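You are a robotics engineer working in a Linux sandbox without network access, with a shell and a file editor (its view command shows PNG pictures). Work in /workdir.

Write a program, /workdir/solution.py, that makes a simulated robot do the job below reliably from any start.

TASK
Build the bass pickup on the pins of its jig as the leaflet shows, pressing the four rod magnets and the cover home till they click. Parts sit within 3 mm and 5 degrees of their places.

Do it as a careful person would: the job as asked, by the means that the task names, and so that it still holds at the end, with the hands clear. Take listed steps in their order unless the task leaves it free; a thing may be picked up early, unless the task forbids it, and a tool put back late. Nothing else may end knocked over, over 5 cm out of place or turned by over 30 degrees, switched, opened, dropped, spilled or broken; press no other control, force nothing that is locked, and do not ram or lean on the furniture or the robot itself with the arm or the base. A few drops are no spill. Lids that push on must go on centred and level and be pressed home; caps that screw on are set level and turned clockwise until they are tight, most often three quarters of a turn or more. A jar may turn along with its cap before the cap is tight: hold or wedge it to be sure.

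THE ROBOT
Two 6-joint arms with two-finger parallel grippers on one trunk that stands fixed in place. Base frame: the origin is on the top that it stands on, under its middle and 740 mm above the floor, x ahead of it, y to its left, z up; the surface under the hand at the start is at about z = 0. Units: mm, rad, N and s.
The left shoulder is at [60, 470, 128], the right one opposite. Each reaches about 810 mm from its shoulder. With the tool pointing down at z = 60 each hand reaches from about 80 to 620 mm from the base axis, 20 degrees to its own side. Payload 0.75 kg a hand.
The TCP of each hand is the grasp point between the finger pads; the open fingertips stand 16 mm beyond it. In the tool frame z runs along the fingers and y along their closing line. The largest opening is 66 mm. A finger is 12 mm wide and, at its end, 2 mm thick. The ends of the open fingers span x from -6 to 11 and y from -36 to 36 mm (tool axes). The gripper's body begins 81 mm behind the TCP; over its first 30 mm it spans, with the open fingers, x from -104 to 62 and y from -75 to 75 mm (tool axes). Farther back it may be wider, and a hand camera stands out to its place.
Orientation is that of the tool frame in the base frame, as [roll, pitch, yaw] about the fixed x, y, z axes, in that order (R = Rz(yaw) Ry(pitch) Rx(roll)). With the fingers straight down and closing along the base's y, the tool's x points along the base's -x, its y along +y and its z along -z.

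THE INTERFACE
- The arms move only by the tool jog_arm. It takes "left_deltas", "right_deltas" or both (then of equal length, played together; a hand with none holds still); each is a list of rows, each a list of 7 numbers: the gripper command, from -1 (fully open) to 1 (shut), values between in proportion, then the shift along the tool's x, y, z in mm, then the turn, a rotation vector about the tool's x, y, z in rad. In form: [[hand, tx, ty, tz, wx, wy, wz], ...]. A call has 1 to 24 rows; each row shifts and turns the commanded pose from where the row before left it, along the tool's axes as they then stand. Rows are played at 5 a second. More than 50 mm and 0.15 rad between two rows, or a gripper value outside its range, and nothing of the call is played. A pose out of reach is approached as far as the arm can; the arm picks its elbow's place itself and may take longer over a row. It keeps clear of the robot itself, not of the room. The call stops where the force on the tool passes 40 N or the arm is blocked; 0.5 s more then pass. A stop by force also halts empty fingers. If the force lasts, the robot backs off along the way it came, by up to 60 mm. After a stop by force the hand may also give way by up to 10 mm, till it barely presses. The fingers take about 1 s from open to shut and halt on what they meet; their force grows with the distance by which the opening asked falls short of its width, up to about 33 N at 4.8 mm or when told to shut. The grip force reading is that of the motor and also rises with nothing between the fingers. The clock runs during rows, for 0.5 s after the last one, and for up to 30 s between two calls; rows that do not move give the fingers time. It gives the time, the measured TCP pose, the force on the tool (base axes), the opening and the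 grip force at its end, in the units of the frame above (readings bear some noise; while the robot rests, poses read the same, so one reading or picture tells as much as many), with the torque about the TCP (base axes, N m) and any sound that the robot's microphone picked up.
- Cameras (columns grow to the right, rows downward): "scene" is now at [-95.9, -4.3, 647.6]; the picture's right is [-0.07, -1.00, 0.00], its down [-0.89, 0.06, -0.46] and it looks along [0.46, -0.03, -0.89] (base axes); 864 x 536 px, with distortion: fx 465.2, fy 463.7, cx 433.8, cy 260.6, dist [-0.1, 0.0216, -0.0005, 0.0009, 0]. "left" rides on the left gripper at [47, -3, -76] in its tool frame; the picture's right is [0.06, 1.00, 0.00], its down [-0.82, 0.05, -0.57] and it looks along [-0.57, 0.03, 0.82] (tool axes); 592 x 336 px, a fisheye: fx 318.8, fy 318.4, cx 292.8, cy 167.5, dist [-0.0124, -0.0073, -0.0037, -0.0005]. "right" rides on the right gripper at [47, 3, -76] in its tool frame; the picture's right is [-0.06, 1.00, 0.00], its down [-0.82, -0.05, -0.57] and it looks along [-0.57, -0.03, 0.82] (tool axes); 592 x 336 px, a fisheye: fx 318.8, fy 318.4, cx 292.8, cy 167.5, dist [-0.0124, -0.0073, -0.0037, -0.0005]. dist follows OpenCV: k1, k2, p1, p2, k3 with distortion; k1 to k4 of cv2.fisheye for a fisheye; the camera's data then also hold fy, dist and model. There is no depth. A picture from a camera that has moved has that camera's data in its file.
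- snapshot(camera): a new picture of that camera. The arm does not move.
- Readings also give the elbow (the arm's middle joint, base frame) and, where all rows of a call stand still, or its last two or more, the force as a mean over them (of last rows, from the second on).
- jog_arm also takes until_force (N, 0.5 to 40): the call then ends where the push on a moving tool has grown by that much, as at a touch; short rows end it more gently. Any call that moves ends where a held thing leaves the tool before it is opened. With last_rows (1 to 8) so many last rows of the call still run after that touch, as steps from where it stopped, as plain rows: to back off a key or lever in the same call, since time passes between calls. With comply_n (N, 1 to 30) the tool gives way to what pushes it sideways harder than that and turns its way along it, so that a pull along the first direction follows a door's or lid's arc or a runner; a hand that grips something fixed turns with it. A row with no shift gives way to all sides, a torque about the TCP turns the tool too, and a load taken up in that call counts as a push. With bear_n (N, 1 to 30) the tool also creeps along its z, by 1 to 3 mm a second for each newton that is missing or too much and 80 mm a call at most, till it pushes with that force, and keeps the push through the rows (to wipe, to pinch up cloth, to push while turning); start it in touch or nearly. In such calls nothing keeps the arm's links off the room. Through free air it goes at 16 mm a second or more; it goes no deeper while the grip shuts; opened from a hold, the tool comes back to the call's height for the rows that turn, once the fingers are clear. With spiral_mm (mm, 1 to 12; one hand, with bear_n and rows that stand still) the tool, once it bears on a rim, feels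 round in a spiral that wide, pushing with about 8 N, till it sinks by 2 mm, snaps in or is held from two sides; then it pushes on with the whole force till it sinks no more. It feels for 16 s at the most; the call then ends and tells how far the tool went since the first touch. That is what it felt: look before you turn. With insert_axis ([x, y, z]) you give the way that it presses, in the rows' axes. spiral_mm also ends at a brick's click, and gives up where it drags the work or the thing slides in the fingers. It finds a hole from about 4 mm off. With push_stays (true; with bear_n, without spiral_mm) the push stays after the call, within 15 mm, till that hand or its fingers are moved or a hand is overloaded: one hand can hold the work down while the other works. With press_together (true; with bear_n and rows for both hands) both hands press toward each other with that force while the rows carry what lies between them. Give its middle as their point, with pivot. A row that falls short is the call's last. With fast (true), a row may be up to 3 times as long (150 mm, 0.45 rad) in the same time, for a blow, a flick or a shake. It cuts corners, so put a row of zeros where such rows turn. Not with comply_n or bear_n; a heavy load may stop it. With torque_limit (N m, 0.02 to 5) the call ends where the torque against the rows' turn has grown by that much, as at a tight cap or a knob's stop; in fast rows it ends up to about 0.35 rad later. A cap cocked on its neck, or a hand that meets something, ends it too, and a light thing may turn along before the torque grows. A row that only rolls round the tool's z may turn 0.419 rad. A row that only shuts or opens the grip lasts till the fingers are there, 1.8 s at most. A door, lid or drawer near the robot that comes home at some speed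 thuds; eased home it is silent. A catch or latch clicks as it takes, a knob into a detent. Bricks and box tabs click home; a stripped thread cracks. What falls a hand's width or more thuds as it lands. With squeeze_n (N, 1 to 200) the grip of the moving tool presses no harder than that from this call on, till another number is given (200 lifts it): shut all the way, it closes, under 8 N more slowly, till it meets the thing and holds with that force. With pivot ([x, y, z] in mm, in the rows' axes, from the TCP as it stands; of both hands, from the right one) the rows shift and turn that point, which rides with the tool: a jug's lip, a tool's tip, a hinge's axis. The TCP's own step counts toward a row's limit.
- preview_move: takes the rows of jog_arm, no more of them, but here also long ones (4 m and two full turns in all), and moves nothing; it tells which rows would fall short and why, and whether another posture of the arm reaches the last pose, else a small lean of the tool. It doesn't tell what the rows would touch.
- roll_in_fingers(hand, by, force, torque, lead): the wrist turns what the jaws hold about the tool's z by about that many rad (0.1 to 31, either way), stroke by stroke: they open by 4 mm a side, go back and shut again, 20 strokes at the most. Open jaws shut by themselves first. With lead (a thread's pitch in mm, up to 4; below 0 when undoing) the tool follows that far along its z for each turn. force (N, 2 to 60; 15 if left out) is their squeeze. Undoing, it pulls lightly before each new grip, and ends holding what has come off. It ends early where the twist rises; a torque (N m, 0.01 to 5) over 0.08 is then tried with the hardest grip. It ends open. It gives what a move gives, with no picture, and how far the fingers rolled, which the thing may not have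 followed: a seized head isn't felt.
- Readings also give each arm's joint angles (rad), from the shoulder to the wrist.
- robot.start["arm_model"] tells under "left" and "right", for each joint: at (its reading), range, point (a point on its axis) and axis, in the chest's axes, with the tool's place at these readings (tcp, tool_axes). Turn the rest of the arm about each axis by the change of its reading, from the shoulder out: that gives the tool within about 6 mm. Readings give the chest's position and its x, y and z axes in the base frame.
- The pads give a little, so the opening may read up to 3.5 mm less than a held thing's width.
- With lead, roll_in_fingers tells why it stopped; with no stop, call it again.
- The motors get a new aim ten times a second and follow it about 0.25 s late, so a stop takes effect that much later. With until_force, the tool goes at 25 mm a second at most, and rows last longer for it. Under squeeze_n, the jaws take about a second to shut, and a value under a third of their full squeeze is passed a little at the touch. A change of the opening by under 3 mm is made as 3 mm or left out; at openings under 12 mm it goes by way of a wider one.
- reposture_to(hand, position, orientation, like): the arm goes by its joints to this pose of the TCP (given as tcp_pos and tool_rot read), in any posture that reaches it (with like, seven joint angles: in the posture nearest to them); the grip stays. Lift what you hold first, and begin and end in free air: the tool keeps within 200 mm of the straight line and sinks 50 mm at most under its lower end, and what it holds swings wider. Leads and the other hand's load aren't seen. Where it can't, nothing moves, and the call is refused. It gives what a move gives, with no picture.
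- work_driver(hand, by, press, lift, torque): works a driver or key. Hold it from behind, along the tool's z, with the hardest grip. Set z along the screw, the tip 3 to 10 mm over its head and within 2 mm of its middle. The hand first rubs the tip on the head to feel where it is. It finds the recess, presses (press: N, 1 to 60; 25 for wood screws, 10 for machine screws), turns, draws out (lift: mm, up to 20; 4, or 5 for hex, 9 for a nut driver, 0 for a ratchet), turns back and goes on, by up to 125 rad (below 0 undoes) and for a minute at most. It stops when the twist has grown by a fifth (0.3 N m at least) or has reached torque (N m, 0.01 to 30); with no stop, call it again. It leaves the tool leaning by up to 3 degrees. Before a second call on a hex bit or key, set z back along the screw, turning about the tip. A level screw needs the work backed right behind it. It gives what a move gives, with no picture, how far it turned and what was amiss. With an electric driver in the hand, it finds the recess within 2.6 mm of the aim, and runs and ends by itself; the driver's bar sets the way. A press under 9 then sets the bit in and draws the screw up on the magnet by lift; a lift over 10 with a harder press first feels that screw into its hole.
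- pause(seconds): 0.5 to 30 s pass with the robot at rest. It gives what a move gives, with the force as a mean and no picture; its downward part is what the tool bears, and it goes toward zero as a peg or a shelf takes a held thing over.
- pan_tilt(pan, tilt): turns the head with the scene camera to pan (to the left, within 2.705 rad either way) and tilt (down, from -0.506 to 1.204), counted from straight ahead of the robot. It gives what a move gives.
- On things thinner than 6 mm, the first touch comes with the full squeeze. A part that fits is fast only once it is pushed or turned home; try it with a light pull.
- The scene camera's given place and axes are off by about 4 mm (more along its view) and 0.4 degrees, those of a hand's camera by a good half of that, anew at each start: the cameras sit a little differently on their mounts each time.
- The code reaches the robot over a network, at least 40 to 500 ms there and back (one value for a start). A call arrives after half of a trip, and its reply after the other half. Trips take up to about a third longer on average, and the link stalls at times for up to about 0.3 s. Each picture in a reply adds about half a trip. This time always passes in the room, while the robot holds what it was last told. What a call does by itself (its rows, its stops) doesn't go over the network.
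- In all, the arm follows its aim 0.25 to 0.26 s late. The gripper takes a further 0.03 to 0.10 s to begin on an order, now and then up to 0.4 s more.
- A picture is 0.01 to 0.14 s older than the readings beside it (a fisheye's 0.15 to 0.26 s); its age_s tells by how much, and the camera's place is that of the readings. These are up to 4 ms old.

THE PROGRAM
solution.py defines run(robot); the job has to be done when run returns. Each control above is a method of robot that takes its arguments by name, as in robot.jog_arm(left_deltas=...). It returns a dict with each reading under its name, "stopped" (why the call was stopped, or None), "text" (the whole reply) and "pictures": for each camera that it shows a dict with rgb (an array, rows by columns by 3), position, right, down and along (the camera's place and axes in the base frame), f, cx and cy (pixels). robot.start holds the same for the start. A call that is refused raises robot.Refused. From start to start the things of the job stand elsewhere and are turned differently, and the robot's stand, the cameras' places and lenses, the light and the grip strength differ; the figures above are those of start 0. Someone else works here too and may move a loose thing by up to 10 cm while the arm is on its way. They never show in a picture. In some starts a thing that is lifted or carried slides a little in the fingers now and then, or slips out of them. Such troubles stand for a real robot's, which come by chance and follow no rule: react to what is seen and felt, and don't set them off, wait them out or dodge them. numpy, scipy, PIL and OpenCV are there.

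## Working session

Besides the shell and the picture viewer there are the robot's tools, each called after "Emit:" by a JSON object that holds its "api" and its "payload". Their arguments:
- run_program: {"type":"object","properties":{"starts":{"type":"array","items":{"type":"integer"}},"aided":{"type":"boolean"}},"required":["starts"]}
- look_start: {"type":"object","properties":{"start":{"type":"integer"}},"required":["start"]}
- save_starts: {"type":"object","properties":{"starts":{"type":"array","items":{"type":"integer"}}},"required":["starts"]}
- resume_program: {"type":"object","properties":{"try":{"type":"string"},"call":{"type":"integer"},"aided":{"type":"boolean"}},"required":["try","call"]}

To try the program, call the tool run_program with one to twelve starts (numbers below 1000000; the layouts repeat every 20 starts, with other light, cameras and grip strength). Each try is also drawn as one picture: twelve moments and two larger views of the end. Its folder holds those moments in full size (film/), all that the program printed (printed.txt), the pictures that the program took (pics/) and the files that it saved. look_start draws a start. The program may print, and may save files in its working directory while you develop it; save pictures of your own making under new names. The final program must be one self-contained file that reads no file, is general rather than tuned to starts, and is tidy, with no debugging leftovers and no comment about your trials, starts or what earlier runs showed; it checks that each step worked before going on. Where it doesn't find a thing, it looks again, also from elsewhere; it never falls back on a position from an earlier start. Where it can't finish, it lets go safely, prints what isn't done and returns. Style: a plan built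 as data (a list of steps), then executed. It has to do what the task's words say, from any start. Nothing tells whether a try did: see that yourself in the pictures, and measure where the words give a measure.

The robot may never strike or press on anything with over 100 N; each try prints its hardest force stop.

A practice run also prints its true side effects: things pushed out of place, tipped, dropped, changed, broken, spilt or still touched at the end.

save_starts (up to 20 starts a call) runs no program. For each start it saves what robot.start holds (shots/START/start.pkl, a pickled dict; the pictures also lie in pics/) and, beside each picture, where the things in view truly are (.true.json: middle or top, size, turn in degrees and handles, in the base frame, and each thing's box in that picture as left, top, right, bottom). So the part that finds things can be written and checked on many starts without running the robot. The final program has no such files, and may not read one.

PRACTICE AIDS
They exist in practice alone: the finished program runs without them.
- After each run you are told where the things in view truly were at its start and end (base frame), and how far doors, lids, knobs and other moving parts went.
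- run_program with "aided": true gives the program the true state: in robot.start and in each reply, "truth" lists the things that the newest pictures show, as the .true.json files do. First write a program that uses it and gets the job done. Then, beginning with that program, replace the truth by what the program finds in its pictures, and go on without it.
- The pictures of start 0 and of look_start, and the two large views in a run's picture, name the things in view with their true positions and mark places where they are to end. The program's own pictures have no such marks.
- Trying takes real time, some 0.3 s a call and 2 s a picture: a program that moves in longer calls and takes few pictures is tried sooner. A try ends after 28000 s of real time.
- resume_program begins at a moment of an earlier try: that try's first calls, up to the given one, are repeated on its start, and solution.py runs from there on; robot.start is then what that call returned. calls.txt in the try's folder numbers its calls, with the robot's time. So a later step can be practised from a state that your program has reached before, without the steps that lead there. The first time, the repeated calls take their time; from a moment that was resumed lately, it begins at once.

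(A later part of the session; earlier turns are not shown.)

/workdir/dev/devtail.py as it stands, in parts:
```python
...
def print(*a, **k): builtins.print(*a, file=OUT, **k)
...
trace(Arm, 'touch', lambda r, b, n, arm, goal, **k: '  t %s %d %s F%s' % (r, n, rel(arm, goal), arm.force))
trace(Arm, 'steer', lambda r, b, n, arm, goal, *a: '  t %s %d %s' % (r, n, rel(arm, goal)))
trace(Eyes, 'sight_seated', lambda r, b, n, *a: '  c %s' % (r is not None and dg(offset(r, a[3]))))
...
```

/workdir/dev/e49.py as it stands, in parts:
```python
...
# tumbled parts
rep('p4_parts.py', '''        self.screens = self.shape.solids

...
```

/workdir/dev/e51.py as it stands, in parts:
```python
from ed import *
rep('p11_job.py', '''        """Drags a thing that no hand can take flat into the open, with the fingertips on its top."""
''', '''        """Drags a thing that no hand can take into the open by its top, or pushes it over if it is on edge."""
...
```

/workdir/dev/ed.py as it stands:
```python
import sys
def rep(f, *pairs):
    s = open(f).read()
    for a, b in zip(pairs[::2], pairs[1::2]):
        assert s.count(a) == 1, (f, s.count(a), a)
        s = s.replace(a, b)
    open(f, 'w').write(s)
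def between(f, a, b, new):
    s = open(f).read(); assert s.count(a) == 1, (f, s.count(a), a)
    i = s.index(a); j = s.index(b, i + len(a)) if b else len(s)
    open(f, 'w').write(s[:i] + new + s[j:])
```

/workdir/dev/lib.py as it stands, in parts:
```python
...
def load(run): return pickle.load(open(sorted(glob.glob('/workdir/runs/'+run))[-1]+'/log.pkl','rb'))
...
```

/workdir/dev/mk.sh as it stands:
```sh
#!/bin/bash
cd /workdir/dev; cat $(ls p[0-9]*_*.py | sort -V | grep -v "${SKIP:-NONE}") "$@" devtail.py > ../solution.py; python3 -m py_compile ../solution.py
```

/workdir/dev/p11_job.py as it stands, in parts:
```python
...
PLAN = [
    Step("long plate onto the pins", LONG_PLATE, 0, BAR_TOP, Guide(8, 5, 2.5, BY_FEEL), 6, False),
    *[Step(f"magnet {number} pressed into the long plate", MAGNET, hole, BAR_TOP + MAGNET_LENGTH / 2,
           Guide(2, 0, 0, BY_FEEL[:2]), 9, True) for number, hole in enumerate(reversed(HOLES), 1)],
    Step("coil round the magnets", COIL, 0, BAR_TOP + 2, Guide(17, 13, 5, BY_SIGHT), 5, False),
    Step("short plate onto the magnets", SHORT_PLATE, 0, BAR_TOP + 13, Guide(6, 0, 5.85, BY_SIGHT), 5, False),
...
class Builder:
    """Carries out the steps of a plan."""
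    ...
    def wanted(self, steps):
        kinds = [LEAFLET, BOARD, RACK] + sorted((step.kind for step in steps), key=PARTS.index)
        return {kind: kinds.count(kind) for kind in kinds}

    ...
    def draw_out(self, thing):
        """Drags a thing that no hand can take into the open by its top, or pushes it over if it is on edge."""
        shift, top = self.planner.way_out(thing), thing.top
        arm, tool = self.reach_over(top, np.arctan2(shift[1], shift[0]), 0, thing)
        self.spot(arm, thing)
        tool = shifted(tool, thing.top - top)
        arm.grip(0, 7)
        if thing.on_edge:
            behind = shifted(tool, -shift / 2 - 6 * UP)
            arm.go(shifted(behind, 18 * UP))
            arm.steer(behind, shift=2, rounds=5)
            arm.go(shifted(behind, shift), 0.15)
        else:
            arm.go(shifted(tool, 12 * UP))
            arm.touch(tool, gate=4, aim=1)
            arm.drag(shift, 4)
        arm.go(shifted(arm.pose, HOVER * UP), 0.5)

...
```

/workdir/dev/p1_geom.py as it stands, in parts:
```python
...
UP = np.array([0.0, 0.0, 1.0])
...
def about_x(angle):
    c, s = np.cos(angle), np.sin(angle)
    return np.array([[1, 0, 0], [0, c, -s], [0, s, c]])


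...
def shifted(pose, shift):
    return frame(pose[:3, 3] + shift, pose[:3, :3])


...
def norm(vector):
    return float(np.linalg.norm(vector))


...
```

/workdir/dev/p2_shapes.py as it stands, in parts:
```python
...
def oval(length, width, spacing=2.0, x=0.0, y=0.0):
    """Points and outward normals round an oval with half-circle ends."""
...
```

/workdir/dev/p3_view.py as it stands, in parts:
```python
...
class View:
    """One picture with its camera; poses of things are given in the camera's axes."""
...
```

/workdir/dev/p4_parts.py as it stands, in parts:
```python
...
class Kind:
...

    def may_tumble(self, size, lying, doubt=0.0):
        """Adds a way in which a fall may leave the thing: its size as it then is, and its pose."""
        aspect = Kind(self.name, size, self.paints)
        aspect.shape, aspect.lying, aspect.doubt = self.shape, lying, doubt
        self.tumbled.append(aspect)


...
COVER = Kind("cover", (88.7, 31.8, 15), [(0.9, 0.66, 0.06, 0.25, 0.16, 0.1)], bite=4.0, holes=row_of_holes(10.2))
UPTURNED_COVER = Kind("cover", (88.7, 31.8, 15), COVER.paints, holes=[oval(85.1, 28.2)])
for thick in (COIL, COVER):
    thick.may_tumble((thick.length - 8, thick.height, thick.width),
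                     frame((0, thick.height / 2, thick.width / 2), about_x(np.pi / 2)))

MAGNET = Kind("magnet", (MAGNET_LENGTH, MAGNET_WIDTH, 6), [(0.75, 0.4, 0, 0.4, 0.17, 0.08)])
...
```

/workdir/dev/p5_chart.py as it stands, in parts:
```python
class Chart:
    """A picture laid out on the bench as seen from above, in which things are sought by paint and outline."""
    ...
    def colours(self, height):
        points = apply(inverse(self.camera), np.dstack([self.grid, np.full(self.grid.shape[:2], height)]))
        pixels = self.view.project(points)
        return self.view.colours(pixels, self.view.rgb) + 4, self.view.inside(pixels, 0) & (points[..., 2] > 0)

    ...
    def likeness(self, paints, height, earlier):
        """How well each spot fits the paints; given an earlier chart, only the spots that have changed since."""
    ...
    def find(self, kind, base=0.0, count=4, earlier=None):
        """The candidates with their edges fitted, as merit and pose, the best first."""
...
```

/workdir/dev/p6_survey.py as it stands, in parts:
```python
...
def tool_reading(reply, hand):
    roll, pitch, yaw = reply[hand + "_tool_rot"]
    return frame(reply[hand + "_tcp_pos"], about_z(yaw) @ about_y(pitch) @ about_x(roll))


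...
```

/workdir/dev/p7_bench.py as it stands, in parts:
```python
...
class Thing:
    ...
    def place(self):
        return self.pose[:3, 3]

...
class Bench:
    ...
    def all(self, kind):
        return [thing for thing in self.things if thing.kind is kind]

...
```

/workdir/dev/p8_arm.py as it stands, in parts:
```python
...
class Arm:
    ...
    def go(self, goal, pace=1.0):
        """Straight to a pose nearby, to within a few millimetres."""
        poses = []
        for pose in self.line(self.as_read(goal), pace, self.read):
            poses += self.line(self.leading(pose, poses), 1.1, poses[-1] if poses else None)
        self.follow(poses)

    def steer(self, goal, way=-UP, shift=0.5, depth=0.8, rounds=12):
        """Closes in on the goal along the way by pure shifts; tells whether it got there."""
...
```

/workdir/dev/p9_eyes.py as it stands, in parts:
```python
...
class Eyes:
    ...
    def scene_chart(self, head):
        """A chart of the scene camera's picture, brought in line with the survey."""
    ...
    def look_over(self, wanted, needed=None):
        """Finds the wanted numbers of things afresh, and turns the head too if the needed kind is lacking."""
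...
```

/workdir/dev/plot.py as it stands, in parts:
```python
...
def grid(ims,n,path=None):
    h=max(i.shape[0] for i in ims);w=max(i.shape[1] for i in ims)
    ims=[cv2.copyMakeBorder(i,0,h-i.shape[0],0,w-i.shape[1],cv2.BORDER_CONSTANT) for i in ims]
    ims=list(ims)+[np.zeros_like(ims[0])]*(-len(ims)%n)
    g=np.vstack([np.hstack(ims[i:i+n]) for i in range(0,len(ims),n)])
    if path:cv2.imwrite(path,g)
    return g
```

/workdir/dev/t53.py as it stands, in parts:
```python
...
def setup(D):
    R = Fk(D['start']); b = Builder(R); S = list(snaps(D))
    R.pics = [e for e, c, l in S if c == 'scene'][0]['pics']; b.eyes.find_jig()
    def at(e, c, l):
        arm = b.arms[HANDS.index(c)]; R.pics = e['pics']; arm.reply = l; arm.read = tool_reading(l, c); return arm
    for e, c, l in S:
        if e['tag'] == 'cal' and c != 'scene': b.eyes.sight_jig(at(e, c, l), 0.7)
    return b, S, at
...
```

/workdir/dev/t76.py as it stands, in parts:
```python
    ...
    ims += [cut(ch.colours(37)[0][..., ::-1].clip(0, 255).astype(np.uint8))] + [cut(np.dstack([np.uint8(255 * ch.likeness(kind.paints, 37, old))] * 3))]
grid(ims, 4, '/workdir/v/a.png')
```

```bash
cd /workdir/dev; sed -i 's/lambda r, b, n, arm, goal, \*a: /lambda r, b, n, arm, goal, *a, **k: /' devtail.py; sed -n 70,78p ../runs/044_start9100/calls.txt | cut -c1-150; cat > t81.py <<'EOF'
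from t53 import *
from plot import grid
ims = []
for a in sys.argv[1:]:
    run, n = a.split(':'); n = int(n)
    D = load(run); b, S, at = setup(D); b.eyes.HEAD_TURNS = b.eyes.HEAD_TURNS[:1]
    sc = [e for e, c, l in S if c == 'scene']; p0 = sc[0]['pics']['scene']['along']
    sc = [e for e in sc if norm(np.array(e['pics']['scene']['along']) - p0) < 0.02]
    e = next(e for e in sc if e['n'] >= n); ref = sc[1]
    steps = PLAN; kind = COVER
    b.eyes.robot.pics = ref['pics']; b.eyes.look_over(b.wanted(steps)); old = b.eyes.tidy_chart
    b.eyes.robot.pics = e['pics']; b.eyes.look_over(b.wanted(steps)); ch = b.eyes.scene_chart(b.eyes.head)
    tr = [t for t in e['r']['truth'] if kind.name[:5] in t['name']][0]
    print(a, 'ref', ref['n'], 'true', tr['centre'], tr.get('tilt'), 'found', [(t.place.round().tolist(), t.floor, bool(t.on_edge)) for t in b.bench.all(kind)])
    for asp in [kind, UPTURNED_COVER] + kind.tumbled:
        print('  ', ['%.2f%s' % (m, p[:2, 3].astype(int)) for m, p in ch.find(asp, 0, 10, None) if m > 0.25][:3], ['%.2f%s' % (m, p[:2, 3].astype(int)) for m, p in ch.find(asp, 0, 10, old) if m > 0.25][:3])
    i, j = (np.array(tr['centre'][:2]) / 2 + [0, 300]).astype(int); cut = lambda a: cv2.resize(a[i + 35:i - 35:-1, j + 35:j - 35:-1], None, fx=3, fy=3, interpolation=cv2.INTER_NEAREST)
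    ims += [cut(ch.colours(15)[0][..., ::-1].clip(0, 255).astype(np.uint8))] + [cut(np.dstack([np.uint8(255 * ch.likeness(kind.paints, 15, None))] * 3))]
grid(ims, 4, '/workdir/v/a.png')
EOF
python3 t81.py 045_start9107:72 044_start9105:71 044_start9101:108 044_start9000:99 044_start9003:83 044_start9006:96
```

```text
70 119.4 s preview_move
71 125.0 s jog_arm
72 128.3 s jog_arm
73 129.4 s pause
74 129.5 s snapshot
75 142.8 s preview_move
76 146.0 s jog_arm
77 146.1 s snapshot
78 149.1 s jog_arm
045_start9107:72 ref 9 true [357.0, -280.0, 8.0] 180 found [([328.0, -271.0, 16.0], 0, True)]
   [] ['0.36[ 350 -283]']
   ['0.55[ 351 -280]'] ['0.56[ 351 -280]']
   ['0.52[681  81]', '0.45[ 508 -170]', '0.31[ 475 -164]'] ['0.40[ 328 -270]']
044_start9105:71 ref 9 true [345.0, -193.0, 8.0] 180 found [([325.0, -186.0, 16.0], 0, True)]
   ['0.30[450 -84]', '0.29[356 310]', '0.26[338 270]'] ['0.37[ 347 -195]']
   ['0.60[ 346 -193]'] ['0.61[ 346 -193]', '0.31[ 345 -193]']
   ['0.50[457 -82]', '0.50[487 -83]', '0.43[539 -83]'] ['0.39[ 324 -186]']
044_start9101:108 ref 9 true [422.0, 290.0, 8.0] 180 found [([408.0, 279.0, -0.0], 0, False)]
   ['0.42[408 279]', '0.38[420 285]', '0.30[389 273]'] ['0.42[408 279]', '0.38[420 285]']
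   ['0.37[420 285]'] ['0.37[420 285]', '0.32[ 644 -199]', '0.27[640 150]']
   ['0.45[ 529 -260]', '0.36[ 507 -254]', '0.35[640 208]'] ['0.45[ 529 -260]', '0.37[ 507 -254]', '0.30[ 576 -273]']
044_start9000:99 ref 9 true [208.0, 30.0, 8.0] 180 found [([201.0, 25.0, 0.0], 0, False)]
   ['0.46[201  25]', '0.43[181  17]', '0.34[216  33]'] ['0.41[201  25]', '0.37[181  17]', '0.30[216  33]']
   ['0.37[202  26]', '0.25[402  84]'] ['0.32[204  27]']
   ['0.45[ 683 -282]', '0.43[ 607 -260]', '0.39[ 589 -257]'] ['0.39[191  22]']
044_start9003:83 ref 9 true [414.0, -273.0, 8.0] 180 found []
   ['0.26[ 414 -178]'] ['0.39[ 412 -271]', '0.33[ 412 -269]']
   ['0.50[ 414 -269]'] ['0.51[ 414 -269]']
   ['0.38[ 396 -149]', '0.36[ 415 -195]', '0.31[604 281]'] []
044_start9006:96 ref 9 true [415.0, -274.0, 8.0] 180 found [([404.0, -271.0, -0.0], 0, False)]
   ['0.37[ 403 -271]', '0.36[ 412 -274]'] ['0.37[ 403 -271]', '0.37[ 412 -274]']
   ['0.49[ 412 -275]'] ['0.49[ 412 -275]']
   ['0.38[ 434 -175]', '0.37[ 390 -268]', '0.36[ 605 -208]'] ['0.37[ 390 -268]']
```

View /workdir/v/a.png

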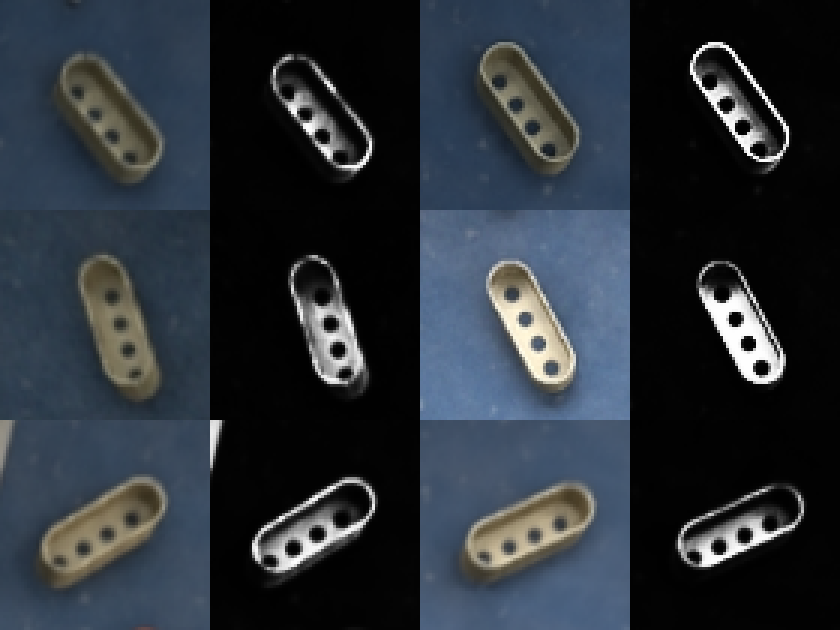

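```bash
cd /workdir/dev; cat > e52.py <<'EOF'
from ed import *
rep('p4_parts.py', '''holes=[oval(85.1, 28.2)])
''', '''holes=[oval(85.1, 28.2)])
COVER.tumbled.append(UPTURNED_COVER)
''', '''    def may_tumble(self, size, lying, doubt=0.0):''', '''    def may_tumble(self, size, lying, doubt):''',
'''about_x(np.pi / 2)))
''', '''about_x(np.pi / 2)), 0.04)
''')
EOF
PYTHONPATH=. python3 e52.py
cat > xr.py <<'EOF'

_RES = '/workdir/runs/044_start9100/log.pkl'
_init = Builder.__init__
def init(s, robot):
    D = pickle.load(open(_RES, 'rb')); now = robot.start; robot.start = dict(D['start']); _init(s, robot); _DONE.append(1)
    for arm in s.arms: arm.reply = now; arm.read = arm.command = tool_reading(now, arm.hand)
    s.ref = [e for e in D['log'] if e['name'] == 'snapshot' and e['kw']['camera'] == 'scene'][1]['pics']['scene']
Builder.__init__ = init
_prep = Builder.prepare
def prep(s, steps):
    _prep(s, steps); view = View(s.ref); view.pose = shifted(view.pose, (s.survey.jig - s.survey.first_jig)[:3, 3] * [1, 1, 0])
    s.eyes.tidy_chart, s.eyes.strays = Chart(view, [(0, s.bench.far_edge), (-600, 600)]), 0
Builder.prepare = prep
EOF
./mk.sh x9.py xr.py; python3 t81.py 045_start9107:72 044_start9105:71 044_start9101:108 044_start9000:99 044_start9003:83 044_start9006:96 | grep found
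```

```text
045_start9107:72 ref 9 true [357.0, -280.0, 8.0] 180 found [([351.0, -281.0, -0.0], 0, False)]
044_start9105:71 ref 9 true [345.0, -193.0, 8.0] 180 found [([346.0, -194.0, -0.0], 0, False)]
044_start9101:108 ref 9 true [422.0, 290.0, 8.0] 180 found [([408.0, 279.0, -0.0], 0, False)]
044_start9000:99 ref 9 true [208.0, 30.0, 8.0] 180 found [([201.0, 25.0, 0.0], 0, False)]
044_start9003:83 ref 9 true [414.0, -273.0, 8.0] 180 found [([414.0, -269.0, -0.0], 0, False)]
044_start9006:96 ref 9 true [415.0, -274.0, 8.0] 180 found [([412.0, -276.0, -0.0], 0, False)]
```

Emit:
{"api": "resume_program", "payload": {"try": "044_start9100", "call": 73, "aided": true}}

```text
start 9100: the program ran to its end; ended at 358 s after 127 calls; force stops 0; side effects: none; picture: runs/046_start9100/film.png
truly, at the start (base frame, mm): long bobbin plate middle [326.0, 187.0, 17.0], turned -94.0 degrees; copper coil middle [407.0, 69.0, 6.0], turned -7.0 degrees; short bobbin plate middle [406.0, 181.0, 17.0], turned -94.0 degrees; rod magnet middle [297.0, 49.0, 5.0], turned 12.0 degrees; rod magnet middle [460.0, -171.0, 5.0], turned -114.0 degrees; rod magnet middle [459.0, -259.0, 5.0], turned -48.0 degrees; rod magnet middle [516.0, -124.0, 5.0], turned -24.0 degrees; oval pickup cover middle [184.0, 5.0, 8.0], turned -115.0 degrees; ribbed parts board middle [366.0, 184.0, 8.0], turned -94.0 degrees; magnet rack middle [430.0, -279.0, 7.0], turned -51.0 degrees; leaflet middle [657.0, -37.0, 133.0], turned -95.0 degrees
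truly, at the end (base frame, mm): long bobbin plate middle [326.0, 187.0, 17.0], turned -94.0 degrees; copper coil middle [204.0, 240.0, 6.0], turned 121.0 degrees; short bobbin plate middle [406.0, 181.0, 17.0], turned -94.0 degrees; rod magnet middle [297.0, 49.0, 5.0], turned 12.0 degrees; rod magnet middle [460.0, -171.0, 5.0], turned -114.0 degrees; rod magnet middle [459.0, -259.0, 5.0], turned -48.0 degrees; rod magnet middle [516.0, -124.0, 5.0], turned -24.0 degrees; oval pickup cover middle [184.0, 5.0, 8.0], turned -115.0 degrees; magnet rack middle [430.0, -279.0, 7.0], turned -51.0 degrees; ribbed parts board middle [366.0, 184.0, 8.0], turned -94.0 degrees; short tone bar middle [250.0, 810.0, 7.0], turned 0.0 degrees
```

```bash
cd /workdir/runs; for d in 046_*; do echo == $d; grep -v "^cal" $d/out.txt | cut -c1-130; done
```

```text
== 046_start9100
NO MOVE for [array([184., 209.,  12.])]
DRAW #43 [184. 209.  12.] [ 25. -31.   0.]
  s #46 coil m0.68 [ 0.3  3.3 -0.2  0.1]
  t True 3 [ 0.2 -0.6 -0.1 -0.1 -0.2  0.1]
NO MOVE for [array([203., 182.,  12.])]
DRAW #57 [203. 182.  12.] [ 25. -32.   0.]
  s #60 coil m0.65 [ 2.9  5.4 -0.1  0.8]
  t True 4 [-0.   0.3  0.7  0.3 -1.6  0.1]
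NO MOVE for [array([223., 158.,  12.])]
DRAW #72 [223. 158.  12.] [-23.  32.   0.]
  s #75 coil m0.68 [ 3.8  4.9 -0.1 -0.1]
  t True 3 [ 0.  -0.1 -0.2  0.1 -0.3  0.2]
#89 SEAT coil left h37 l20 r0.0 a0 g14 e0 t0 cost 0.8 at [219. 172.  -0.]
  s #91 coil m0.95 [-1.   2.9 -0.6 -0.3]
  s #93 coil m0.91 [ 0.   0.3 -0.2  0. ]
  t True 5 [ 0.3 -0.2  0.4 -0.5  0.1 -0.1]
  s #99 coil m0.84 [ 0.5 -0.   0.1  0.1]
  g 23.8 [-2.7  0.  18.3]
stopped: END OF TEST; not done: long plate onto the pins, magnet 1 pressed into the long plate, magnet 2 pressed into the long pla
  t True 1 [ 0.1  0.4 -1.  -0.1  0.  -0.1]
  t True 2 [ 0.3 -0.  -0.2 -0.7 -0.1 -0. ]
  t True 1 [ 0.4 -0.  -0.6 -0.2  0.   0. ]
  t True 2 [ 0.1 -0.  -0.3 -0.5  0.   0.1]
  t False 3 [-0.1 -0.2 -0.8 -0.9  0.   0.3]
  t True 7 [ 0.3 -0.  -0.9  0.3  0.5  0.4] F[-2.3  2.6  6.4]
```

```bash
cd /workdir/dev; cat > e53.py <<'EOF'
from ed import *
rep('p11_job.py', '''            behind = shifted(tool, -shift / 2 - 6 * UP)
            arm.go(shifted(behind, 18 * UP))
            arm.steer(behind, shift=2, rounds=5)
            arm.go(shifted(behind, shift), 0.15)
''', '''            behind = shifted(tool, -shift / 2 - 11 * UP)
            arm.go(shifted(behind, 22 * UP))
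            arm.steer(behind, shift=2, rounds=5)
            arm.go(shifted(behind, shift + 18 * UP), 0.3)
''')
EOF
PYTHONPATH=. python3 e53.py; ./mk.sh x9.py xr.py
```

```text
(no output)
```

Emit:
{"api": "resume_program", "payload": {"try": "044_start9100", "call": 73, "aided": true}}

```text
start 9100: the program ran to its end; ended at 288 s after 92 calls; force stops 0; side effects: none; picture: runs/047_start9100/film.png
truly, at the start (base frame, mm): long bobbin plate middle [326.0, 187.0, 17.0], turned -94.0 degrees; copper coil middle [407.0, 69.0, 6.0], turned -7.0 degrees; short bobbin plate middle [406.0, 181.0, 17.0], turned -94.0 degrees; rod magnet middle [297.0, 49.0, 5.0], turned 12.0 degrees; rod magnet middle [460.0, -171.0, 5.0], turned -114.0 degrees; rod magnet middle [459.0, -259.0, 5.0], turned -48.0 degrees; rod magnet middle [516.0, -124.0, 5.0], turned -24.0 degrees; oval pickup cover middle [184.0, 5.0, 8.0], turned -115.0 degrees; ribbed parts board middle [366.0, 184.0, 8.0], turned -94.0 degrees; magnet rack middle [430.0, -279.0, 7.0], turned -51.0 degrees; leaflet middle [657.0, -37.0, 133.0], turned -95.0 degrees
truly, at the end (base frame, mm): long bobbin plate middle [326.0, 187.0, 17.0], turned -94.0 degrees; copper coil middle [203.0, 241.0, 6.0], turned 121.0 degrees; short bobbin plate middle [406.0, 181.0, 17.0], turned -94.0 degrees; rod magnet middle [297.0, 49.0, 5.0], turned 12.0 degrees; rod magnet middle [460.0, -171.0, 5.0], turned -114.0 degrees; rod magnet middle [459.0, -259.0, 5.0], turned -48.0 degrees; rod magnet middle [516.0, -124.0, 5.0], turned -24.0 degrees; oval pickup cover middle [184.0, 5.0, 8.0], turned -115.0 degrees; magnet rack middle [430.0, -279.0, 7.0], turned -51.0 degrees; ribbed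 parts board middle [366.0, 184.0, 8.0], turned -94.0 degrees; short tone bar middle [250.0, 810.0, 7.0], turned 0.0 degrees
```

```bash
cd /workdir/runs; for d in 047_*; do echo == $d; grep -v "^cal" $d/out.txt | cut -c1-130 | head -14; done
```

```text
== 047_start9100
NO MOVE for [array([182., 207.,  12.])]
DRAW #43 [182. 207.  12.] [ 25. -31.   0.]
  s #46 coil m0.66 [ 2.2  4.6 -0.1  0.3]
  t True 3 [-0.1 -0.9 -0.8  0.1  0.6  0.1]
#60 SEAT coil left h39 l20 r0.0 a0 g14 e0 t0 cost 0.8 at [199. 195.  -0.]
  s #62 coil m0.94 [-0.5  3.7 -0.5 -0.1]
  s #64 coil m0.89 [-0.  -0.2 -0.2  0.1]
  t True 4 [ 0.1 -0.3 -0.5 -0.4  0.3 -0.2]
  s #69 coil m0.86 [0.3 0.4 0.2 0.1]
  g 24.0 [-2.3  0.  19. ]
stopped: END OF TEST; not done: long plate onto the pins, magnet 1 pressed into the long plate, magnet 2 pressed into the long pla
  t True 2 [ 0.1 -0.5 -0.1 -0.3 -0.1 -0. ]
  t True 1 [ 0.1 -0.1 -0.7 -0.6 -0.1 -0.1]
  t True 2 [ 0.1  0.1 -1.  -0.8 -0.   0.2]
```

```bash
cd /workdir/dev; ./mk.sh; mkdir -p old/v53; cp p*.py devtail.py old/v53/; cat tr.sh; cat t77.py | head -30
```

```text
#!/bin/bash
# troubles and odd events of a batch
for d in /workdir/runs/$1_start*; do s=$(grep '^    #' $d/out.txt | grep -o "snap" | wc -l); p=$(grep '^    #' $d/out.txt | grep -o "pop" | wc -l); echo "== ${d##*start} snaps $s pops $p done $(grep -c '^done' $d/out.txt)"; grep -v '^ \|^cal\|^done\|^#[0-9]* S' $d/out.txt | sed 's/ pressed into the long plate//g; s/ onto the magnets//; s/ round the magnets//' | cut -c1-150 | uniq -c | sed 's/^ *1 //; s/^ *//'; grep "pop\|leant\|thud\|blocked\|c False\|left the\|passed\|hardest\|out of reach" $d/out.txt | grep '^ ' | sed 's/  */ /g' | cut -c1-130 | head -${2:-8}; done
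import sys, glob, re
for pat in sys.argv[2:]:
  for d in sorted(glob.glob('/workdir/runs/%s*' % pat)):
    try: L = open(d + '/out.txt').read().split('\n')
    except: continue
    on = False; out = []; after = False
    for l in L:
        if re.match(r'#\d+ (SEAT|STAGE)', l): on = 'SEAT ' + sys.argv[1] in l; g = False; continue
        if not on: continue
        if l.startswith('  g '): g = True; continue
        if not g: continue
        if 'PRESS' in l or l.startswith('done'): on = False; continue
        v = re.findall(r'-?\d+\.\d*', l)
        if l.startswith('  t') and 'F[' in l: after = l.split()[1][0]
        elif l.startswith('  a') and after: out.append('%s%.0f(%s,%s)' % (after if after != '.' else '>', float(v[2]), v[0], v[1]) if after == 'T' or float(v[2]) > 4 else 'ok'); after = False
        elif 'first touch' in l: out.append('SPIRAL'); after = '.'
        elif l.startswith('  p '): out.append('push'); after = '.'
        if 'pop' in l: out.append('POP%d' % l.count('pop'))
    if out != ['ok'] and out: print(d.split('/')[-1].replace('_start', ':'), *out)
    elif out: N = globals().get('N', 0) + 1
print('clean', N)
```

Emit:
{"api": "run_program", "payload": {"starts": [164,165,166,167,168,169,170,171,172,173,174,175], "aided": true}}

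```text
start 164: the program ran to its end; ended at 847 s after 545 calls; force stops 0; side effects: none; picture: runs/048_start164/film.png
truly, at the start (base frame, mm): long bobbin plate middle [286.0, 248.0, 17.0], turned -62.0 degrees; copper coil middle [343.0, -136.0, 6.0], turned 15.0 degrees; short bobbin plate middle [357.0, 285.0, 17.0], turned -62.0 degrees; rod magnet middle [275.0, -308.0, 5.0], turned 43.0 degrees; rod magnet middle [164.0, -46.0, 5.0], turned 147.0 degrees; rod magnet middle [451.0, 99.0, 5.0], turned 33.0 degrees; rod magnet middle [440.0, -72.0, 5.0], turned -55.0 degrees; oval pickup cover middle [406.0, 71.0, 8.0], turned -90.0 degrees; magnet rack middle [250.0, -190.0, 7.0], turned -90.0 degrees; leaflet middle [593.0, 9.0, 133.0], turned -86.0 degrees; ribbed parts board middle [322.0, 266.0, 8.0], turned -62.0 degrees
truly, at the end (base frame, mm): long bobbin plate middle [320.0, 30.0, 31.0], turned -90.0 degrees; short bobbin plate middle [320.0, 30.0, 44.0], turned -90.0 degrees; rod magnet middle [320.0, 58.0, 40.0], turned -92.0 degrees; rod magnet middle [320.0, 20.0, 40.0], turned -90.0 degrees; rod magnet middle [320.0, 1.0, 40.0], turned -61.0 degrees; rod magnet middle [320.0, 39.0, 40.0], turned -119.0 degrees; oval pickup cover middle [320.0, 30.0, 40.0], turned 90.0 degrees; ribbed parts board middle [322.0, 266.0, 8.0], turned -62.0 degrees; magnet rack middle [250.0, -190.0, 7.0], turned -90.0 degrees

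start 165: the program ran to its end; ended at 763 s after 524 calls; force stops 0; side effects: none; picture: runs/048_start165/film.png
truly, at the start (base frame, mm): long bobbin plate middle [149.0, 248.0, 17.0], turned -109.0 degrees; copper coil middle [246.0, -130.0, 6.0], turned -86.0 degrees; short bobbin plate middle [224.0, 221.0, 17.0], turned -109.0 degrees; rod magnet middle [120.0, 44.0, 5.0], turned -122.0 degrees; rod magnet middle [291.0, -31.0, 5.0], turned -177.0 degrees; rod magnet middle [454.0, -241.0, 5.0], turned 112.0 degrees; rod magnet middle [155.0, -79.0, 5.0], turned 73.0 degrees; oval pickup cover middle [345.0, -268.0, 8.0], turned 86.0 degrees; leaflet middle [462.0, 128.0, 133.0], turned -77.0 degrees; ribbed parts board middle [186.0, 234.0, 8.0], turned -109.0 degrees; magnet rack middle [150.0, -190.0, 7.0], turned -90.0 degrees
truly, at the end (base frame, mm): long bobbin plate middle [220.0, 30.0, 31.0], turned 90.0 degrees; short bobbin plate middle [221.0, 30.0, 44.0], turned -90.0 degrees; rod magnet middle [220.0, 39.0, 40.0], turned -75.0 degrees; rod magnet middle [220.0, 20.0, 40.0], turned -45.0 degrees; rod magnet middle [220.0, 1.0, 40.0], turned -76.0 degrees; rod magnet middle [220.0, 58.0, 40.0], turned -104.0 degrees; oval pickup cover middle [220.0, 30.0, 40.0], turned 90.0 degrees; ribbed parts board middle [186.0, 234.0, 8.0], turned -109.0 degrees; magnet rack middle [150.0, -190.0, 7.0], turned -90.0 degrees; leaflet middle [462.0, 128.0, 133.0], turned -77.0 degrees

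start 166: the program ran to its end; ended at 665 s after 466 calls; force stops 0; side effects: none; picture: runs/048_start166/film.png
truly, at the start (base frame, mm): long bobbin plate middle [120.0, 211.0, 17.0], turned -109.0 degrees; copper coil middle [284.0, -224.0, 6.0], turned 166.0 degrees; short bobbin plate middle [196.0, 185.0, 17.0], turned -109.0 degrees; rod magnet middle [136.0, -109.0, 5.0], turned 83.0 degrees; rod magnet middle [311.0, -301.0, 5.0], turned 77.0 degrees; rod magnet middle [310.0, -395.0, 5.0], turned -12.0 degrees; rod magnet middle [205.0, -343.0, 5.0], turned -128.0 degrees; oval pickup cover middle [312.0, -130.0, 8.0], turned 123.0 degrees; leaflet middle [463.0, 50.0, 133.0], turned -90.0 degrees; magnet rack middle [150.0, -240.0, 7.0], turned -90.0 degrees; ribbed parts board middle [158.0, 198.0, 8.0], turned -109.0 degrees
truly, at the end (base frame, mm): long bobbin plate middle [220.0, -20.0, 31.0], turned -90.0 degrees; short bobbin plate middle [220.0, -19.0, 44.0], turned -90.0 degrees; rod magnet middle [220.0, -10.0, 40.0], turned -75.0 degrees; rod magnet middle [220.0, -29.0, 40.0], turned -75.0 degrees; rod magnet middle [220.0, 9.0, 40.0], turned -44.0 degrees; rod magnet middle [220.0, -48.0, 40.0], turned -15.0 degrees; oval pickup cover middle [220.0, -20.0, 40.0], turned 90.0 degrees; magnet rack middle [150.0, -240.0, 7.0], turned -90.0 degrees; ribbed parts board middle [158.0, 198.0, 8.0], turned -109.0 degrees

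start 167: the program ran to its end; ended at 892 s after 553 calls; force stops 0; side effects: none; picture: runs/048_start167/film.png
truly, at the start (base frame, mm): long bobbin plate middle [249.0, 256.0, 17.0], turned -112.0 degrees; copper coil middle [103.0, 12.0, 6.0], turned 9.0 degrees; short bobbin plate middle [323.0, 226.0, 17.0], turned -112.0 degrees; rod magnet middle [357.0, -100.0, 5.0], turned -18.0 degrees; rod magnet middle [447.0, -261.0, 5.0], turned -115.0 degrees; rod magnet middle [293.0, -132.0, 5.0], turned -65.0 degrees; rod magnet middle [179.0, 41.0, 5.0], turned 173.0 degrees; oval pickup cover middle [310.0, -217.0, 8.0], turned -98.0 degrees; leaflet middle [536.0, 55.0, 133.0], turned -90.0 degrees; ribbed parts board middle [286.0, 241.0, 8.0], turned -112.0 degrees; magnet rack middle [200.0, -190.0, 7.0], turned -90.0 degrees
truly, at the end (base frame, mm): long bobbin plate middle [270.0, 30.0, 31.0], turned -90.0 degrees; short bobbin plate middle [271.0, 29.0, 44.0], turned -90.0 degrees; rod magnet middle [270.0, 20.0, 40.0], turned -76.0 degrees; rod magnet middle [270.0, 58.0, 40.0], turned -45.0 degrees; rod magnet middle [270.0, 39.0, 40.0], turned -75.0 degrees; rod magnet middle [270.0, 1.0, 40.0], turned -109.0 degrees; oval pickup cover middle [270.0, 30.0, 40.0], turned -90.0 degrees; ribbed parts board middle [286.0, 241.0, 8.0], turned -112.0 degrees; magnet rack middle [200.0, -190.0, 7.0], turned -90.0 degrees

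start 168: the program ran to its end; ended at 710 s after 548 calls; force stops 0; side effects: none; picture: runs/048_start168/film.png
truly, at the start (base frame, mm): long bobbin plate middle [157.0, 194.0, 17.0], turned -93.0 degrees; copper coil middle [397.0, -377.0, 6.0], turned -30.0 degrees; short bobbin plate middle [237.0, 189.0, 17.0], turned -93.0 degrees; rod magnet middle [183.0, -226.0, 5.0], turned -86.0 degrees; rod magnet middle [186.0, 69.0, 5.0], turned 148.0 degrees; rod magnet middle [61.0, -303.0, 5.0], turned -145.0 degrees; rod magnet middle [195.0, -327.0, 5.0], turned -127.0 degrees; oval pickup cover middle [330.0, -190.0, 8.0], turned -98.0 degrees; magnet rack middle [250.0, -240.0, 7.0], turned -90.0 degrees; ribbed parts board middle [197.0, 191.0, 8.0], turned -93.0 degrees; leaflet middle [587.0, 49.0, 133.0], turned -82.0 degrees
truly, at the end (base frame, mm): long bobbin plate middle [320.0, -20.0, 31.0], turned -90.0 degrees; copper coil middle [320.0, -20.0, 38.0], turned 91.0 degrees; short bobbin plate middle [320.0, -20.0, 44.0], turned 90.0 degrees; rod magnet middle [320.0, -29.0, 40.0], turned -56.0 degrees; rod magnet middle [320.0, 9.0, 40.0], turned 61.0 degrees; rod magnet middle [320.0, -48.0, 40.0], turned -60.0 degrees; rod magnet middle [320.0, -10.0, 40.0], turned -3.0 degrees; oval pickup cover middle [320.0, -20.0, 40.0], turned -90.0 degrees; magnet rack middle [250.0, -240.0, 7.0], turned -90.0 degrees; ribbed parts board middle [197.0, 191.0, 8.0], turned -93.0 degrees

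start 169: the program ran to its end; ended at 874 s after 635 calls; force stops 0; side effects: none; picture: runs/048_start169/film.png
truly, at the start (base frame, mm): long bobbin plate middle [274.0, 154.0, 17.0], turned -105.0 degrees; copper coil middle [273.0, -164.0, 6.0], turned 142.0 degrees; short bobbin plate middle [352.0, 133.0, 17.0], turned -105.0 degrees; rod magnet middle [480.0, -53.0, 5.0], turned -84.0 degrees; rod magnet middle [259.0, -13.0, 5.0], turned -91.0 degrees; rod magnet middle [446.0, -94.0, 5.0], turned 138.0 degrees; rod magnet middle [181.0, -77.0, 5.0], turned -89.0 degrees; oval pickup cover middle [439.0, -235.0, 8.0], turned -122.0 degrees; ribbed parts board middle [313.0, 143.0, 8.0], turned -105.0 degrees; magnet rack middle [300.0, -290.0, 7.0], turned -90.0 degrees; leaflet middle [625.0, -143.0, 133.0], turned -89.0 degrees
truly, at the end (base frame, mm): long bobbin plate middle [370.0, -70.0, 31.0], turned 90.0 degrees; short bobbin plate middle [370.0, -70.0, 44.0], turned 90.0 degrees; rod magnet middle [370.0, -41.0, 40.0], turned -116.0 degrees; rod magnet middle [370.0, -98.0, 40.0], turned -75.0 degrees; rod magnet middle [370.0, -60.0, 40.0], turned -92.0 degrees; rod magnet middle [370.0, -79.0, 40.0], turned -32.0 degrees; oval pickup cover middle [370.0, -70.0, 40.0], turned 90.0 degrees; magnet rack middle [300.0, -290.0, 7.0], turned -90.0 degrees; ribbed parts board middle [313.0, 143.0, 8.0], turned -105.0 degrees; short tone bar middle [250.0, 810.0, 7.0], turned 0.0 degrees

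start 170: the program ran to its end; ended at 660 s after 479 calls; force stops 0; side effects: none; picture: runs/048_start170/film.png
truly, at the start (base frame, mm): long bobbin plate middle [165.0, 255.0, 17.0], turned -53.0 degrees; copper coil middle [151.0, 64.0, 6.0], turned -46.0 degrees; short bobbin plate middle [229.0, 303.0, 17.0], turned -53.0 degrees; rod magnet middle [371.0, -154.0, 5.0], turned -16.0 degrees; rod magnet middle [104.0, -276.0, 5.0], turned -172.0 degrees; rod magnet middle [163.0, -84.0, 5.0], turned 40.0 degrees; rod magnet middle [277.0, -311.0, 5.0], turned 29.0 degrees; oval pickup cover middle [286.0, -128.0, 8.0], turned 91.0 degrees; leaflet middle [529.0, 111.0, 133.0], turned -91.0 degrees; magnet rack middle [200.0, -190.0, 7.0], turned -90.0 degrees; ribbed parts board middle [197.0, 279.0, 8.0], turned -53.0 degrees
truly, at the end (base frame, mm): long bobbin plate middle [270.0, 30.0, 31.0], turned -90.0 degrees; short bobbin plate middle [270.0, 30.0, 44.0], turned -90.0 degrees; rod magnet middle [270.0, 20.0, 40.0], turned -87.0 degrees; rod magnet middle [270.0, 1.0, 40.0], turned -76.0 degrees; rod magnet middle [270.0, 39.0, 40.0], turned -76.0 degrees; rod magnet middle [270.0, 58.0, 40.0], turned -16.0 degrees; oval pickup cover middle [270.0, 30.0, 40.0], turned 90.0 degrees; ribbed parts board middle [197.0, 279.0, 8.0], turned -53.0 degrees; magnet rack middle [200.0, -190.0, 7.0], turned -90.0 degrees

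start 171: the program ran to its end; ended at 863 s after 565 calls; force stops 0; side effects: none; picture: runs/048_start171/film.png
truly, at the start (base frame, mm): long bobbin plate middle [240.0, 242.0, 17.0], turned -98.0 degrees; copper coil middle [174.0, -3.0, 6.0], turned 81.0 degrees; short bobbin plate middle [319.0, 230.0, 17.0], turned -98.0 degrees; rod magnet middle [429.0, 68.0, 5.0], turned 132.0 degrees; rod magnet middle [58.0, -100.0, 5.0], turned -123.0 degrees; rod magnet middle [307.0, 100.0, 5.0], turned 85.0 degrees; rod magnet middle [382.0, -319.0, 5.0], turned -22.0 degrees; oval pickup cover middle [166.0, -298.0, 8.0], turned 89.0 degrees; ribbed parts board middle [279.0, 236.0, 8.0], turned -98.0 degrees; magnet rack middle [250.0, -240.0, 7.0], turned -90.0 degrees; leaflet middle [595.0, -6.0, 133.0], turned -93.0 degrees
truly, at the end (base frame, mm): long bobbin plate middle [320.0, -20.0, 31.0], turned 90.0 degrees; copper coil middle [320.0, -20.0, 38.0], turned 90.0 degrees; short bobbin plate middle [320.0, -20.0, 44.0], turned 91.0 degrees; rod magnet middle [320.0, -10.0, 40.0], turned -60.0 degrees; rod magnet middle [320.0, -29.0, 40.0], turned -61.0 degrees; rod magnet middle [320.0, -48.0, 40.0], turned -59.0 degrees; rod magnet middle [320.0, 9.0, 40.0], turned -30.0 degrees; oval pickup cover middle [320.0, -20.0, 40.0], turned -90.0 degrees; magnet rack middle [250.0, -240.0, 7.0], turned -90.0 degrees; ribbed parts board middle [279.0, 236.0, 8.0], turned -98.0 degrees

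start 172: the program ran to its end; ended at 901 s after 630 calls; force stops 0; side effects: none; picture: runs/048_start172/film.png
truly, at the start (base frame, mm): long bobbin plate middle [131.0, 275.0, 17.0], turned -75.0 degrees; copper coil middle [140.0, 20.0, 6.0], turned 6.0 degrees; short bobbin plate middle [208.0, 296.0, 17.0], turned -75.0 degrees; rod magnet middle [263.0, -108.0, 5.0], turned 130.0 degrees; rod magnet middle [158.0, -281.0, 5.0], turned -72.0 degrees; rod magnet middle [60.0, -151.0, 5.0], turned -172.0 degrees; rod magnet middle [277.0, -163.0, 5.0], turned -21.0 degrees; oval pickup cover middle [332.0, -78.0, 8.0], turned 51.0 degrees; leaflet middle [515.0, -15.0, 133.0], turned -83.0 degrees; magnet rack middle [239.0, -224.0, 7.0], turned -96.0 degrees; ribbed parts board middle [170.0, 285.0, 8.0], turned -75.0 degrees
truly, at the end (base frame, mm): long bobbin plate middle [270.0, 30.0, 31.0], turned -90.0 degrees; short bobbin plate middle [270.0, 30.0, 44.0], turned -90.0 degrees; rod magnet middle [270.0, 58.0, 40.0], turned 84.0 degrees; rod magnet middle [270.0, 39.0, 40.0], turned -44.0 degrees; rod magnet middle [270.0, 1.0, 40.0], turned -77.0 degrees; rod magnet middle [270.0, 20.0, 40.0], turned -15.0 degrees; oval pickup cover middle [270.0, 30.0, 40.0], turned 90.0 degrees; ribbed parts board middle [170.0, 285.0, 8.0], turned -75.0 degrees; magnet rack middle [239.0, -224.0, 7.0], turned -95.0 degrees

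start 173: the program ran to its end; ended at 684 s after 507 calls; force stops 0; side effects: none; picture: runs/048_start173/film.png
truly, at the start (base frame, mm): long bobbin plate middle [245.0, 147.0, 17.0], turned -51.0 degrees; copper coil middle [225.0, -92.0, 6.0], turned 161.0 degrees; short bobbin plate middle [307.0, 197.0, 17.0], turned -51.0 degrees; rod magnet middle [450.0, -84.0, 5.0], turned -12.0 degrees; rod magnet middle [311.0, -51.0, 5.0], turned -79.0 degrees; rod magnet middle [386.0, -249.0, 5.0], turned 107.0 degrees; rod magnet middle [223.0, -163.0, 5.0], turned 116.0 degrees; oval pickup cover middle [490.0, -443.0, 8.0], turned 133.0 degrees; magnet rack middle [300.0, -290.0, 7.0], turned -90.0 degrees; ribbed parts board middle [276.0, 172.0, 8.0], turned -51.0 degrees; leaflet middle [598.0, -82.0, 133.0], turned -86.0 degrees
truly, at the end (base frame, mm): long bobbin plate middle [370.0, -70.0, 31.0], turned 90.0 degrees; copper coil middle [370.0, -71.0, 38.0], turned 91.0 degrees; short bobbin plate middle [370.0, -70.0, 44.0], turned 91.0 degrees; rod magnet middle [370.0, -41.0, 40.0], turned -106.0 degrees; rod magnet middle [370.0, -60.0, 40.0], turned -102.0 degrees; rod magnet middle [370.0, -79.0, 40.0], turned -77.0 degrees; rod magnet middle [370.0, -98.0, 40.0], turned -135.0 degrees; oval pickup cover middle [370.0, -70.0, 40.0], turned -89.0 degrees; magnet rack middle [300.0, -290.0, 7.0], turned -90.0 degrees; ribbed parts board middle [276.0, 172.0, 8.0], turned -51.0 degrees; short tone bar middle [250.0, 810.0, 7.0], turned 0.0 degrees

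start 174: the program ran to its end; ended at 879 s after 589 calls; force stops 0; side effects: none; picture: runs/048_start174/film.png
truly, at the start (base frame, mm): long bobbin plate middle [182.0, 223.0, 17.0], turned -98.0 degrees; copper coil middle [65.0, -196.0, 6.0], turned 112.0 degrees; short bobbin plate middle [262.0, 212.0, 17.0], turned -98.0 degrees; rod magnet middle [201.0, -357.0, 5.0], turned 115.0 degrees; rod magnet middle [381.0, -175.0, 5.0], turned -9.0 degrees; rod magnet middle [244.0, -127.0, 5.0], turned -151.0 degrees; rod magnet middle [177.0, -153.0, 5.0], turned -47.0 degrees; oval pickup cover middle [435.0, -226.0, 8.0], turned 81.0 degrees; ribbed parts board middle [222.0, 217.0, 8.0], turned -98.0 degrees; leaflet middle [592.0, 63.0, 133.0], turned -90.0 degrees; magnet rack middle [250.0, -240.0, 7.0], turned -90.0 degrees
truly, at the end (base frame, mm): long bobbin plate middle [320.0, -20.0, 31.0], turned -90.0 degrees; copper coil middle [321.0, -20.0, 38.0], turned 90.0 degrees; short bobbin plate middle [320.0, -19.0, 44.0], turned -90.0 degrees; rod magnet middle [320.0, -48.0, 40.0], turned -89.0 degrees; rod magnet middle [320.0, -10.0, 40.0], turned -72.0 degrees; rod magnet middle [320.0, 9.0, 40.0], turned -59.0 degrees; rod magnet middle [320.0, -29.0, 40.0], turned -29.0 degrees; oval pickup cover middle [320.0, -20.0, 40.0], turned -90.0 degrees; magnet rack middle [250.0, -240.0, 7.0], turned -90.0 degrees; ribbed parts board middle [222.0, 217.0, 8.0], turned -98.0 degrees

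start 175: the program ran to its end; ended at 814 s after 610 calls; force stops 0; side effects: none; picture: runs/048_start175/film.png
truly, at the start (base frame, mm): long bobbin plate middle [139.0, 235.0, 17.0], turned -117.0 degrees; copper coil middle [195.0, 28.0, 6.0], turned -80.0 degrees; short bobbin plate middle [210.0, 199.0, 17.0], turned -117.0 degrees; rod magnet middle [50.0, -285.0, 5.0], turned 67.0 degrees; rod magnet middle [133.0, -18.0, 5.0], turned -120.0 degrees; rod magnet middle [123.0, -138.0, 5.0], turned -92.0 degrees; rod magnet middle [364.0, -301.0, 5.0], turned -170.0 degrees; oval pickup cover middle [361.0, -407.0, 8.0], turned 72.0 degrees; leaflet middle [510.0, 37.0, 133.0], turned -102.0 degrees; ribbed parts board middle [175.0, 217.0, 8.0], turned -117.0 degrees; magnet rack middle [200.0, -240.0, 7.0], turned -90.0 degrees
truly, at the end (base frame, mm): long bobbin plate middle [270.0, -20.0, 31.0], turned 90.0 degrees; copper coil middle [271.0, -20.0, 38.0], turned -90.0 degrees; short bobbin plate middle [270.0, -20.0, 44.0], turned -90.0 degrees; rod magnet middle [270.0, -48.0, 40.0], turned -45.0 degrees; rod magnet middle [270.0, -29.0, 40.0], turned -46.0 degrees; rod magnet middle [270.0, 9.0, 40.0], turned -61.0 degrees; rod magnet middle [270.0, -10.0, 40.0], turned -90.0 degrees; oval pickup cover middle [270.0, -20.0, 40.0], turned 90.0 degrees; magnet rack middle [200.0, -240.0, 7.0], turned -90.0 degrees; ribbed parts board middle [175.0, 217.0, 8.0], turned -117.0 degrees
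```

```bash
cd /workdir/dev; ./tr.sh 048; python3 t77.py cover 048; python3 t77.py short 048; python3 t77.py coil 048; python3 t77.py long 048
```

```text
== 164 snaps 5 pops 0 done 8
== 165 snaps 5 pops 0 done 8
== 166 snaps 5 pops 0 done 8
== 167 snaps 5 pops 0 done 8
== 168 snaps 5 pops 0 done 8
== 169 snaps 5 pops 0 done 8
== 170 snaps 5 pops 0 done 8
magnet 3: the magnet is not where it was
== 171 snaps 5 pops 0 done 8
cover pressed on: the cover is not where it was
== 172 snaps 5 pops 0 done 8
== 173 snaps 5 pops 0 done 8
== 174 snaps 5 pops 0 done 8
== 175 snaps 5 pops 0 done 8
magnet 2: the magnet is not where it was
048:164 T14(-1.8,-0.5) T2(0.4,0.5)
048:165 T13(-1.2,0.2) T2(0.8,-0.4)
048:166 T9(0.9,-0.5) T2(-0.7,-0.)
048:167 T2(0.1,0.)
048:168 T2(-0.9,0.6)
048:169 T1(0.4,0.8)
048:170 T2(0.4,-0.1)
048:171 T1(0.3,-0.4)
048:172 T1(-0.6,0.4)
048:173 T2(-0.9,0.6)
048:174 T4(0.3,-0.4)
048:175 T10(-0.1,-0.1) T10(-0.5,0.) T2(0.3,-0.7)
048:164 T5(0.,1.5)
048:165 T3(-0.9,0.5)
048:166 T5(-0.6,-0.1)
048:167 T1(0.3,0.4)
048:168 T5(-0.6,0.2)
048:169 T1(0.2,0.1)
048:170 T2(0.2,0.1)
048:171 T6(-1.8,-1.3) T7(0.2,0.2) T7(0.3,0.7) T6(-0.5,-0.4)
048:172 T4(0.6,1.5)
048:173 T3(0.3,0.5)
048:174 T3(0.1,0.6)
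048:175 T5(0.2,0.8)
048:164 T-0(-1.1,0.6)
048:165 T-0(-0.1,-0.1)
048:171 T0(0.1,0.2)
048:174 T-0(0.4,0.3)
048:175 T0(0.2,-0.1)
clean 7
048:164 T5(-0.1,0.2) SPIRAL ok
048:165 T1(0.2,-0.)
048:167 T1(-0.,0.1)
048:168 T2(-0.5,0.5)
048:170 T1(0.1,0.1)
048:171 T1(0.4,-0.1)
048:172 T1(-0.1,0.4)
048:173 T8(-0.5,0.7) SPIRAL ok
048:174 T1(-0.1,0.1)
048:175 T2(-0.,-0.1)
clean 2
Traceback (most recent call last):
  File "/workdir/dev/t77.py", line 21, in <module>
    print('clean', N)
                   ^
NameError: name 'N' is not defined
Traceback (most recent call last):
  File "/workdir/dev/t77.py", line 21, in <module>
    print('clean', N)
                   ^
NameError: name 'N' is not defined
```

```bash
cd /workdir; ls; ls shots | head -30; python3 - <<'EOF'
import cv2, numpy as np, glob, json
ims=[]
for s in (0,3,6,9,13,17):
    f=sorted(glob.glob('/workdir/shots/%d/pics/*scene.png'%s))
    if not f: continue
    im=cv2.imread(f[0]); t=json.load(open(f[0].replace('.png','.true.json')))
    t=t if isinstance(t,list) else t.get('things',t)
    for x in t:
        if 'leaflet' in x['name']:
            b=[int(v) for v in x.get('box')]
            c=im[max(b[1],0):b[3],max(b[0],0):b[2]]
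            ims.append(cv2.resize(c,(640,300),interpolation=cv2.INTER_CUBIC))
print(len(ims))
while len(ims)%2: ims.append(ims[0]*0)
cv2.imwrite('/workdir/v/a.png',np.vstack([np.hstack(ims[i:i+2]) for i in range(0,len(ims),2)]))
EOF
```

```text
__pycache__
dev
pics
runs
shots
solution.py
start0
v
0
1
10
11
12
13
14
15
16
17
18
19
2
3
4
5
6
7
8
9
6
```

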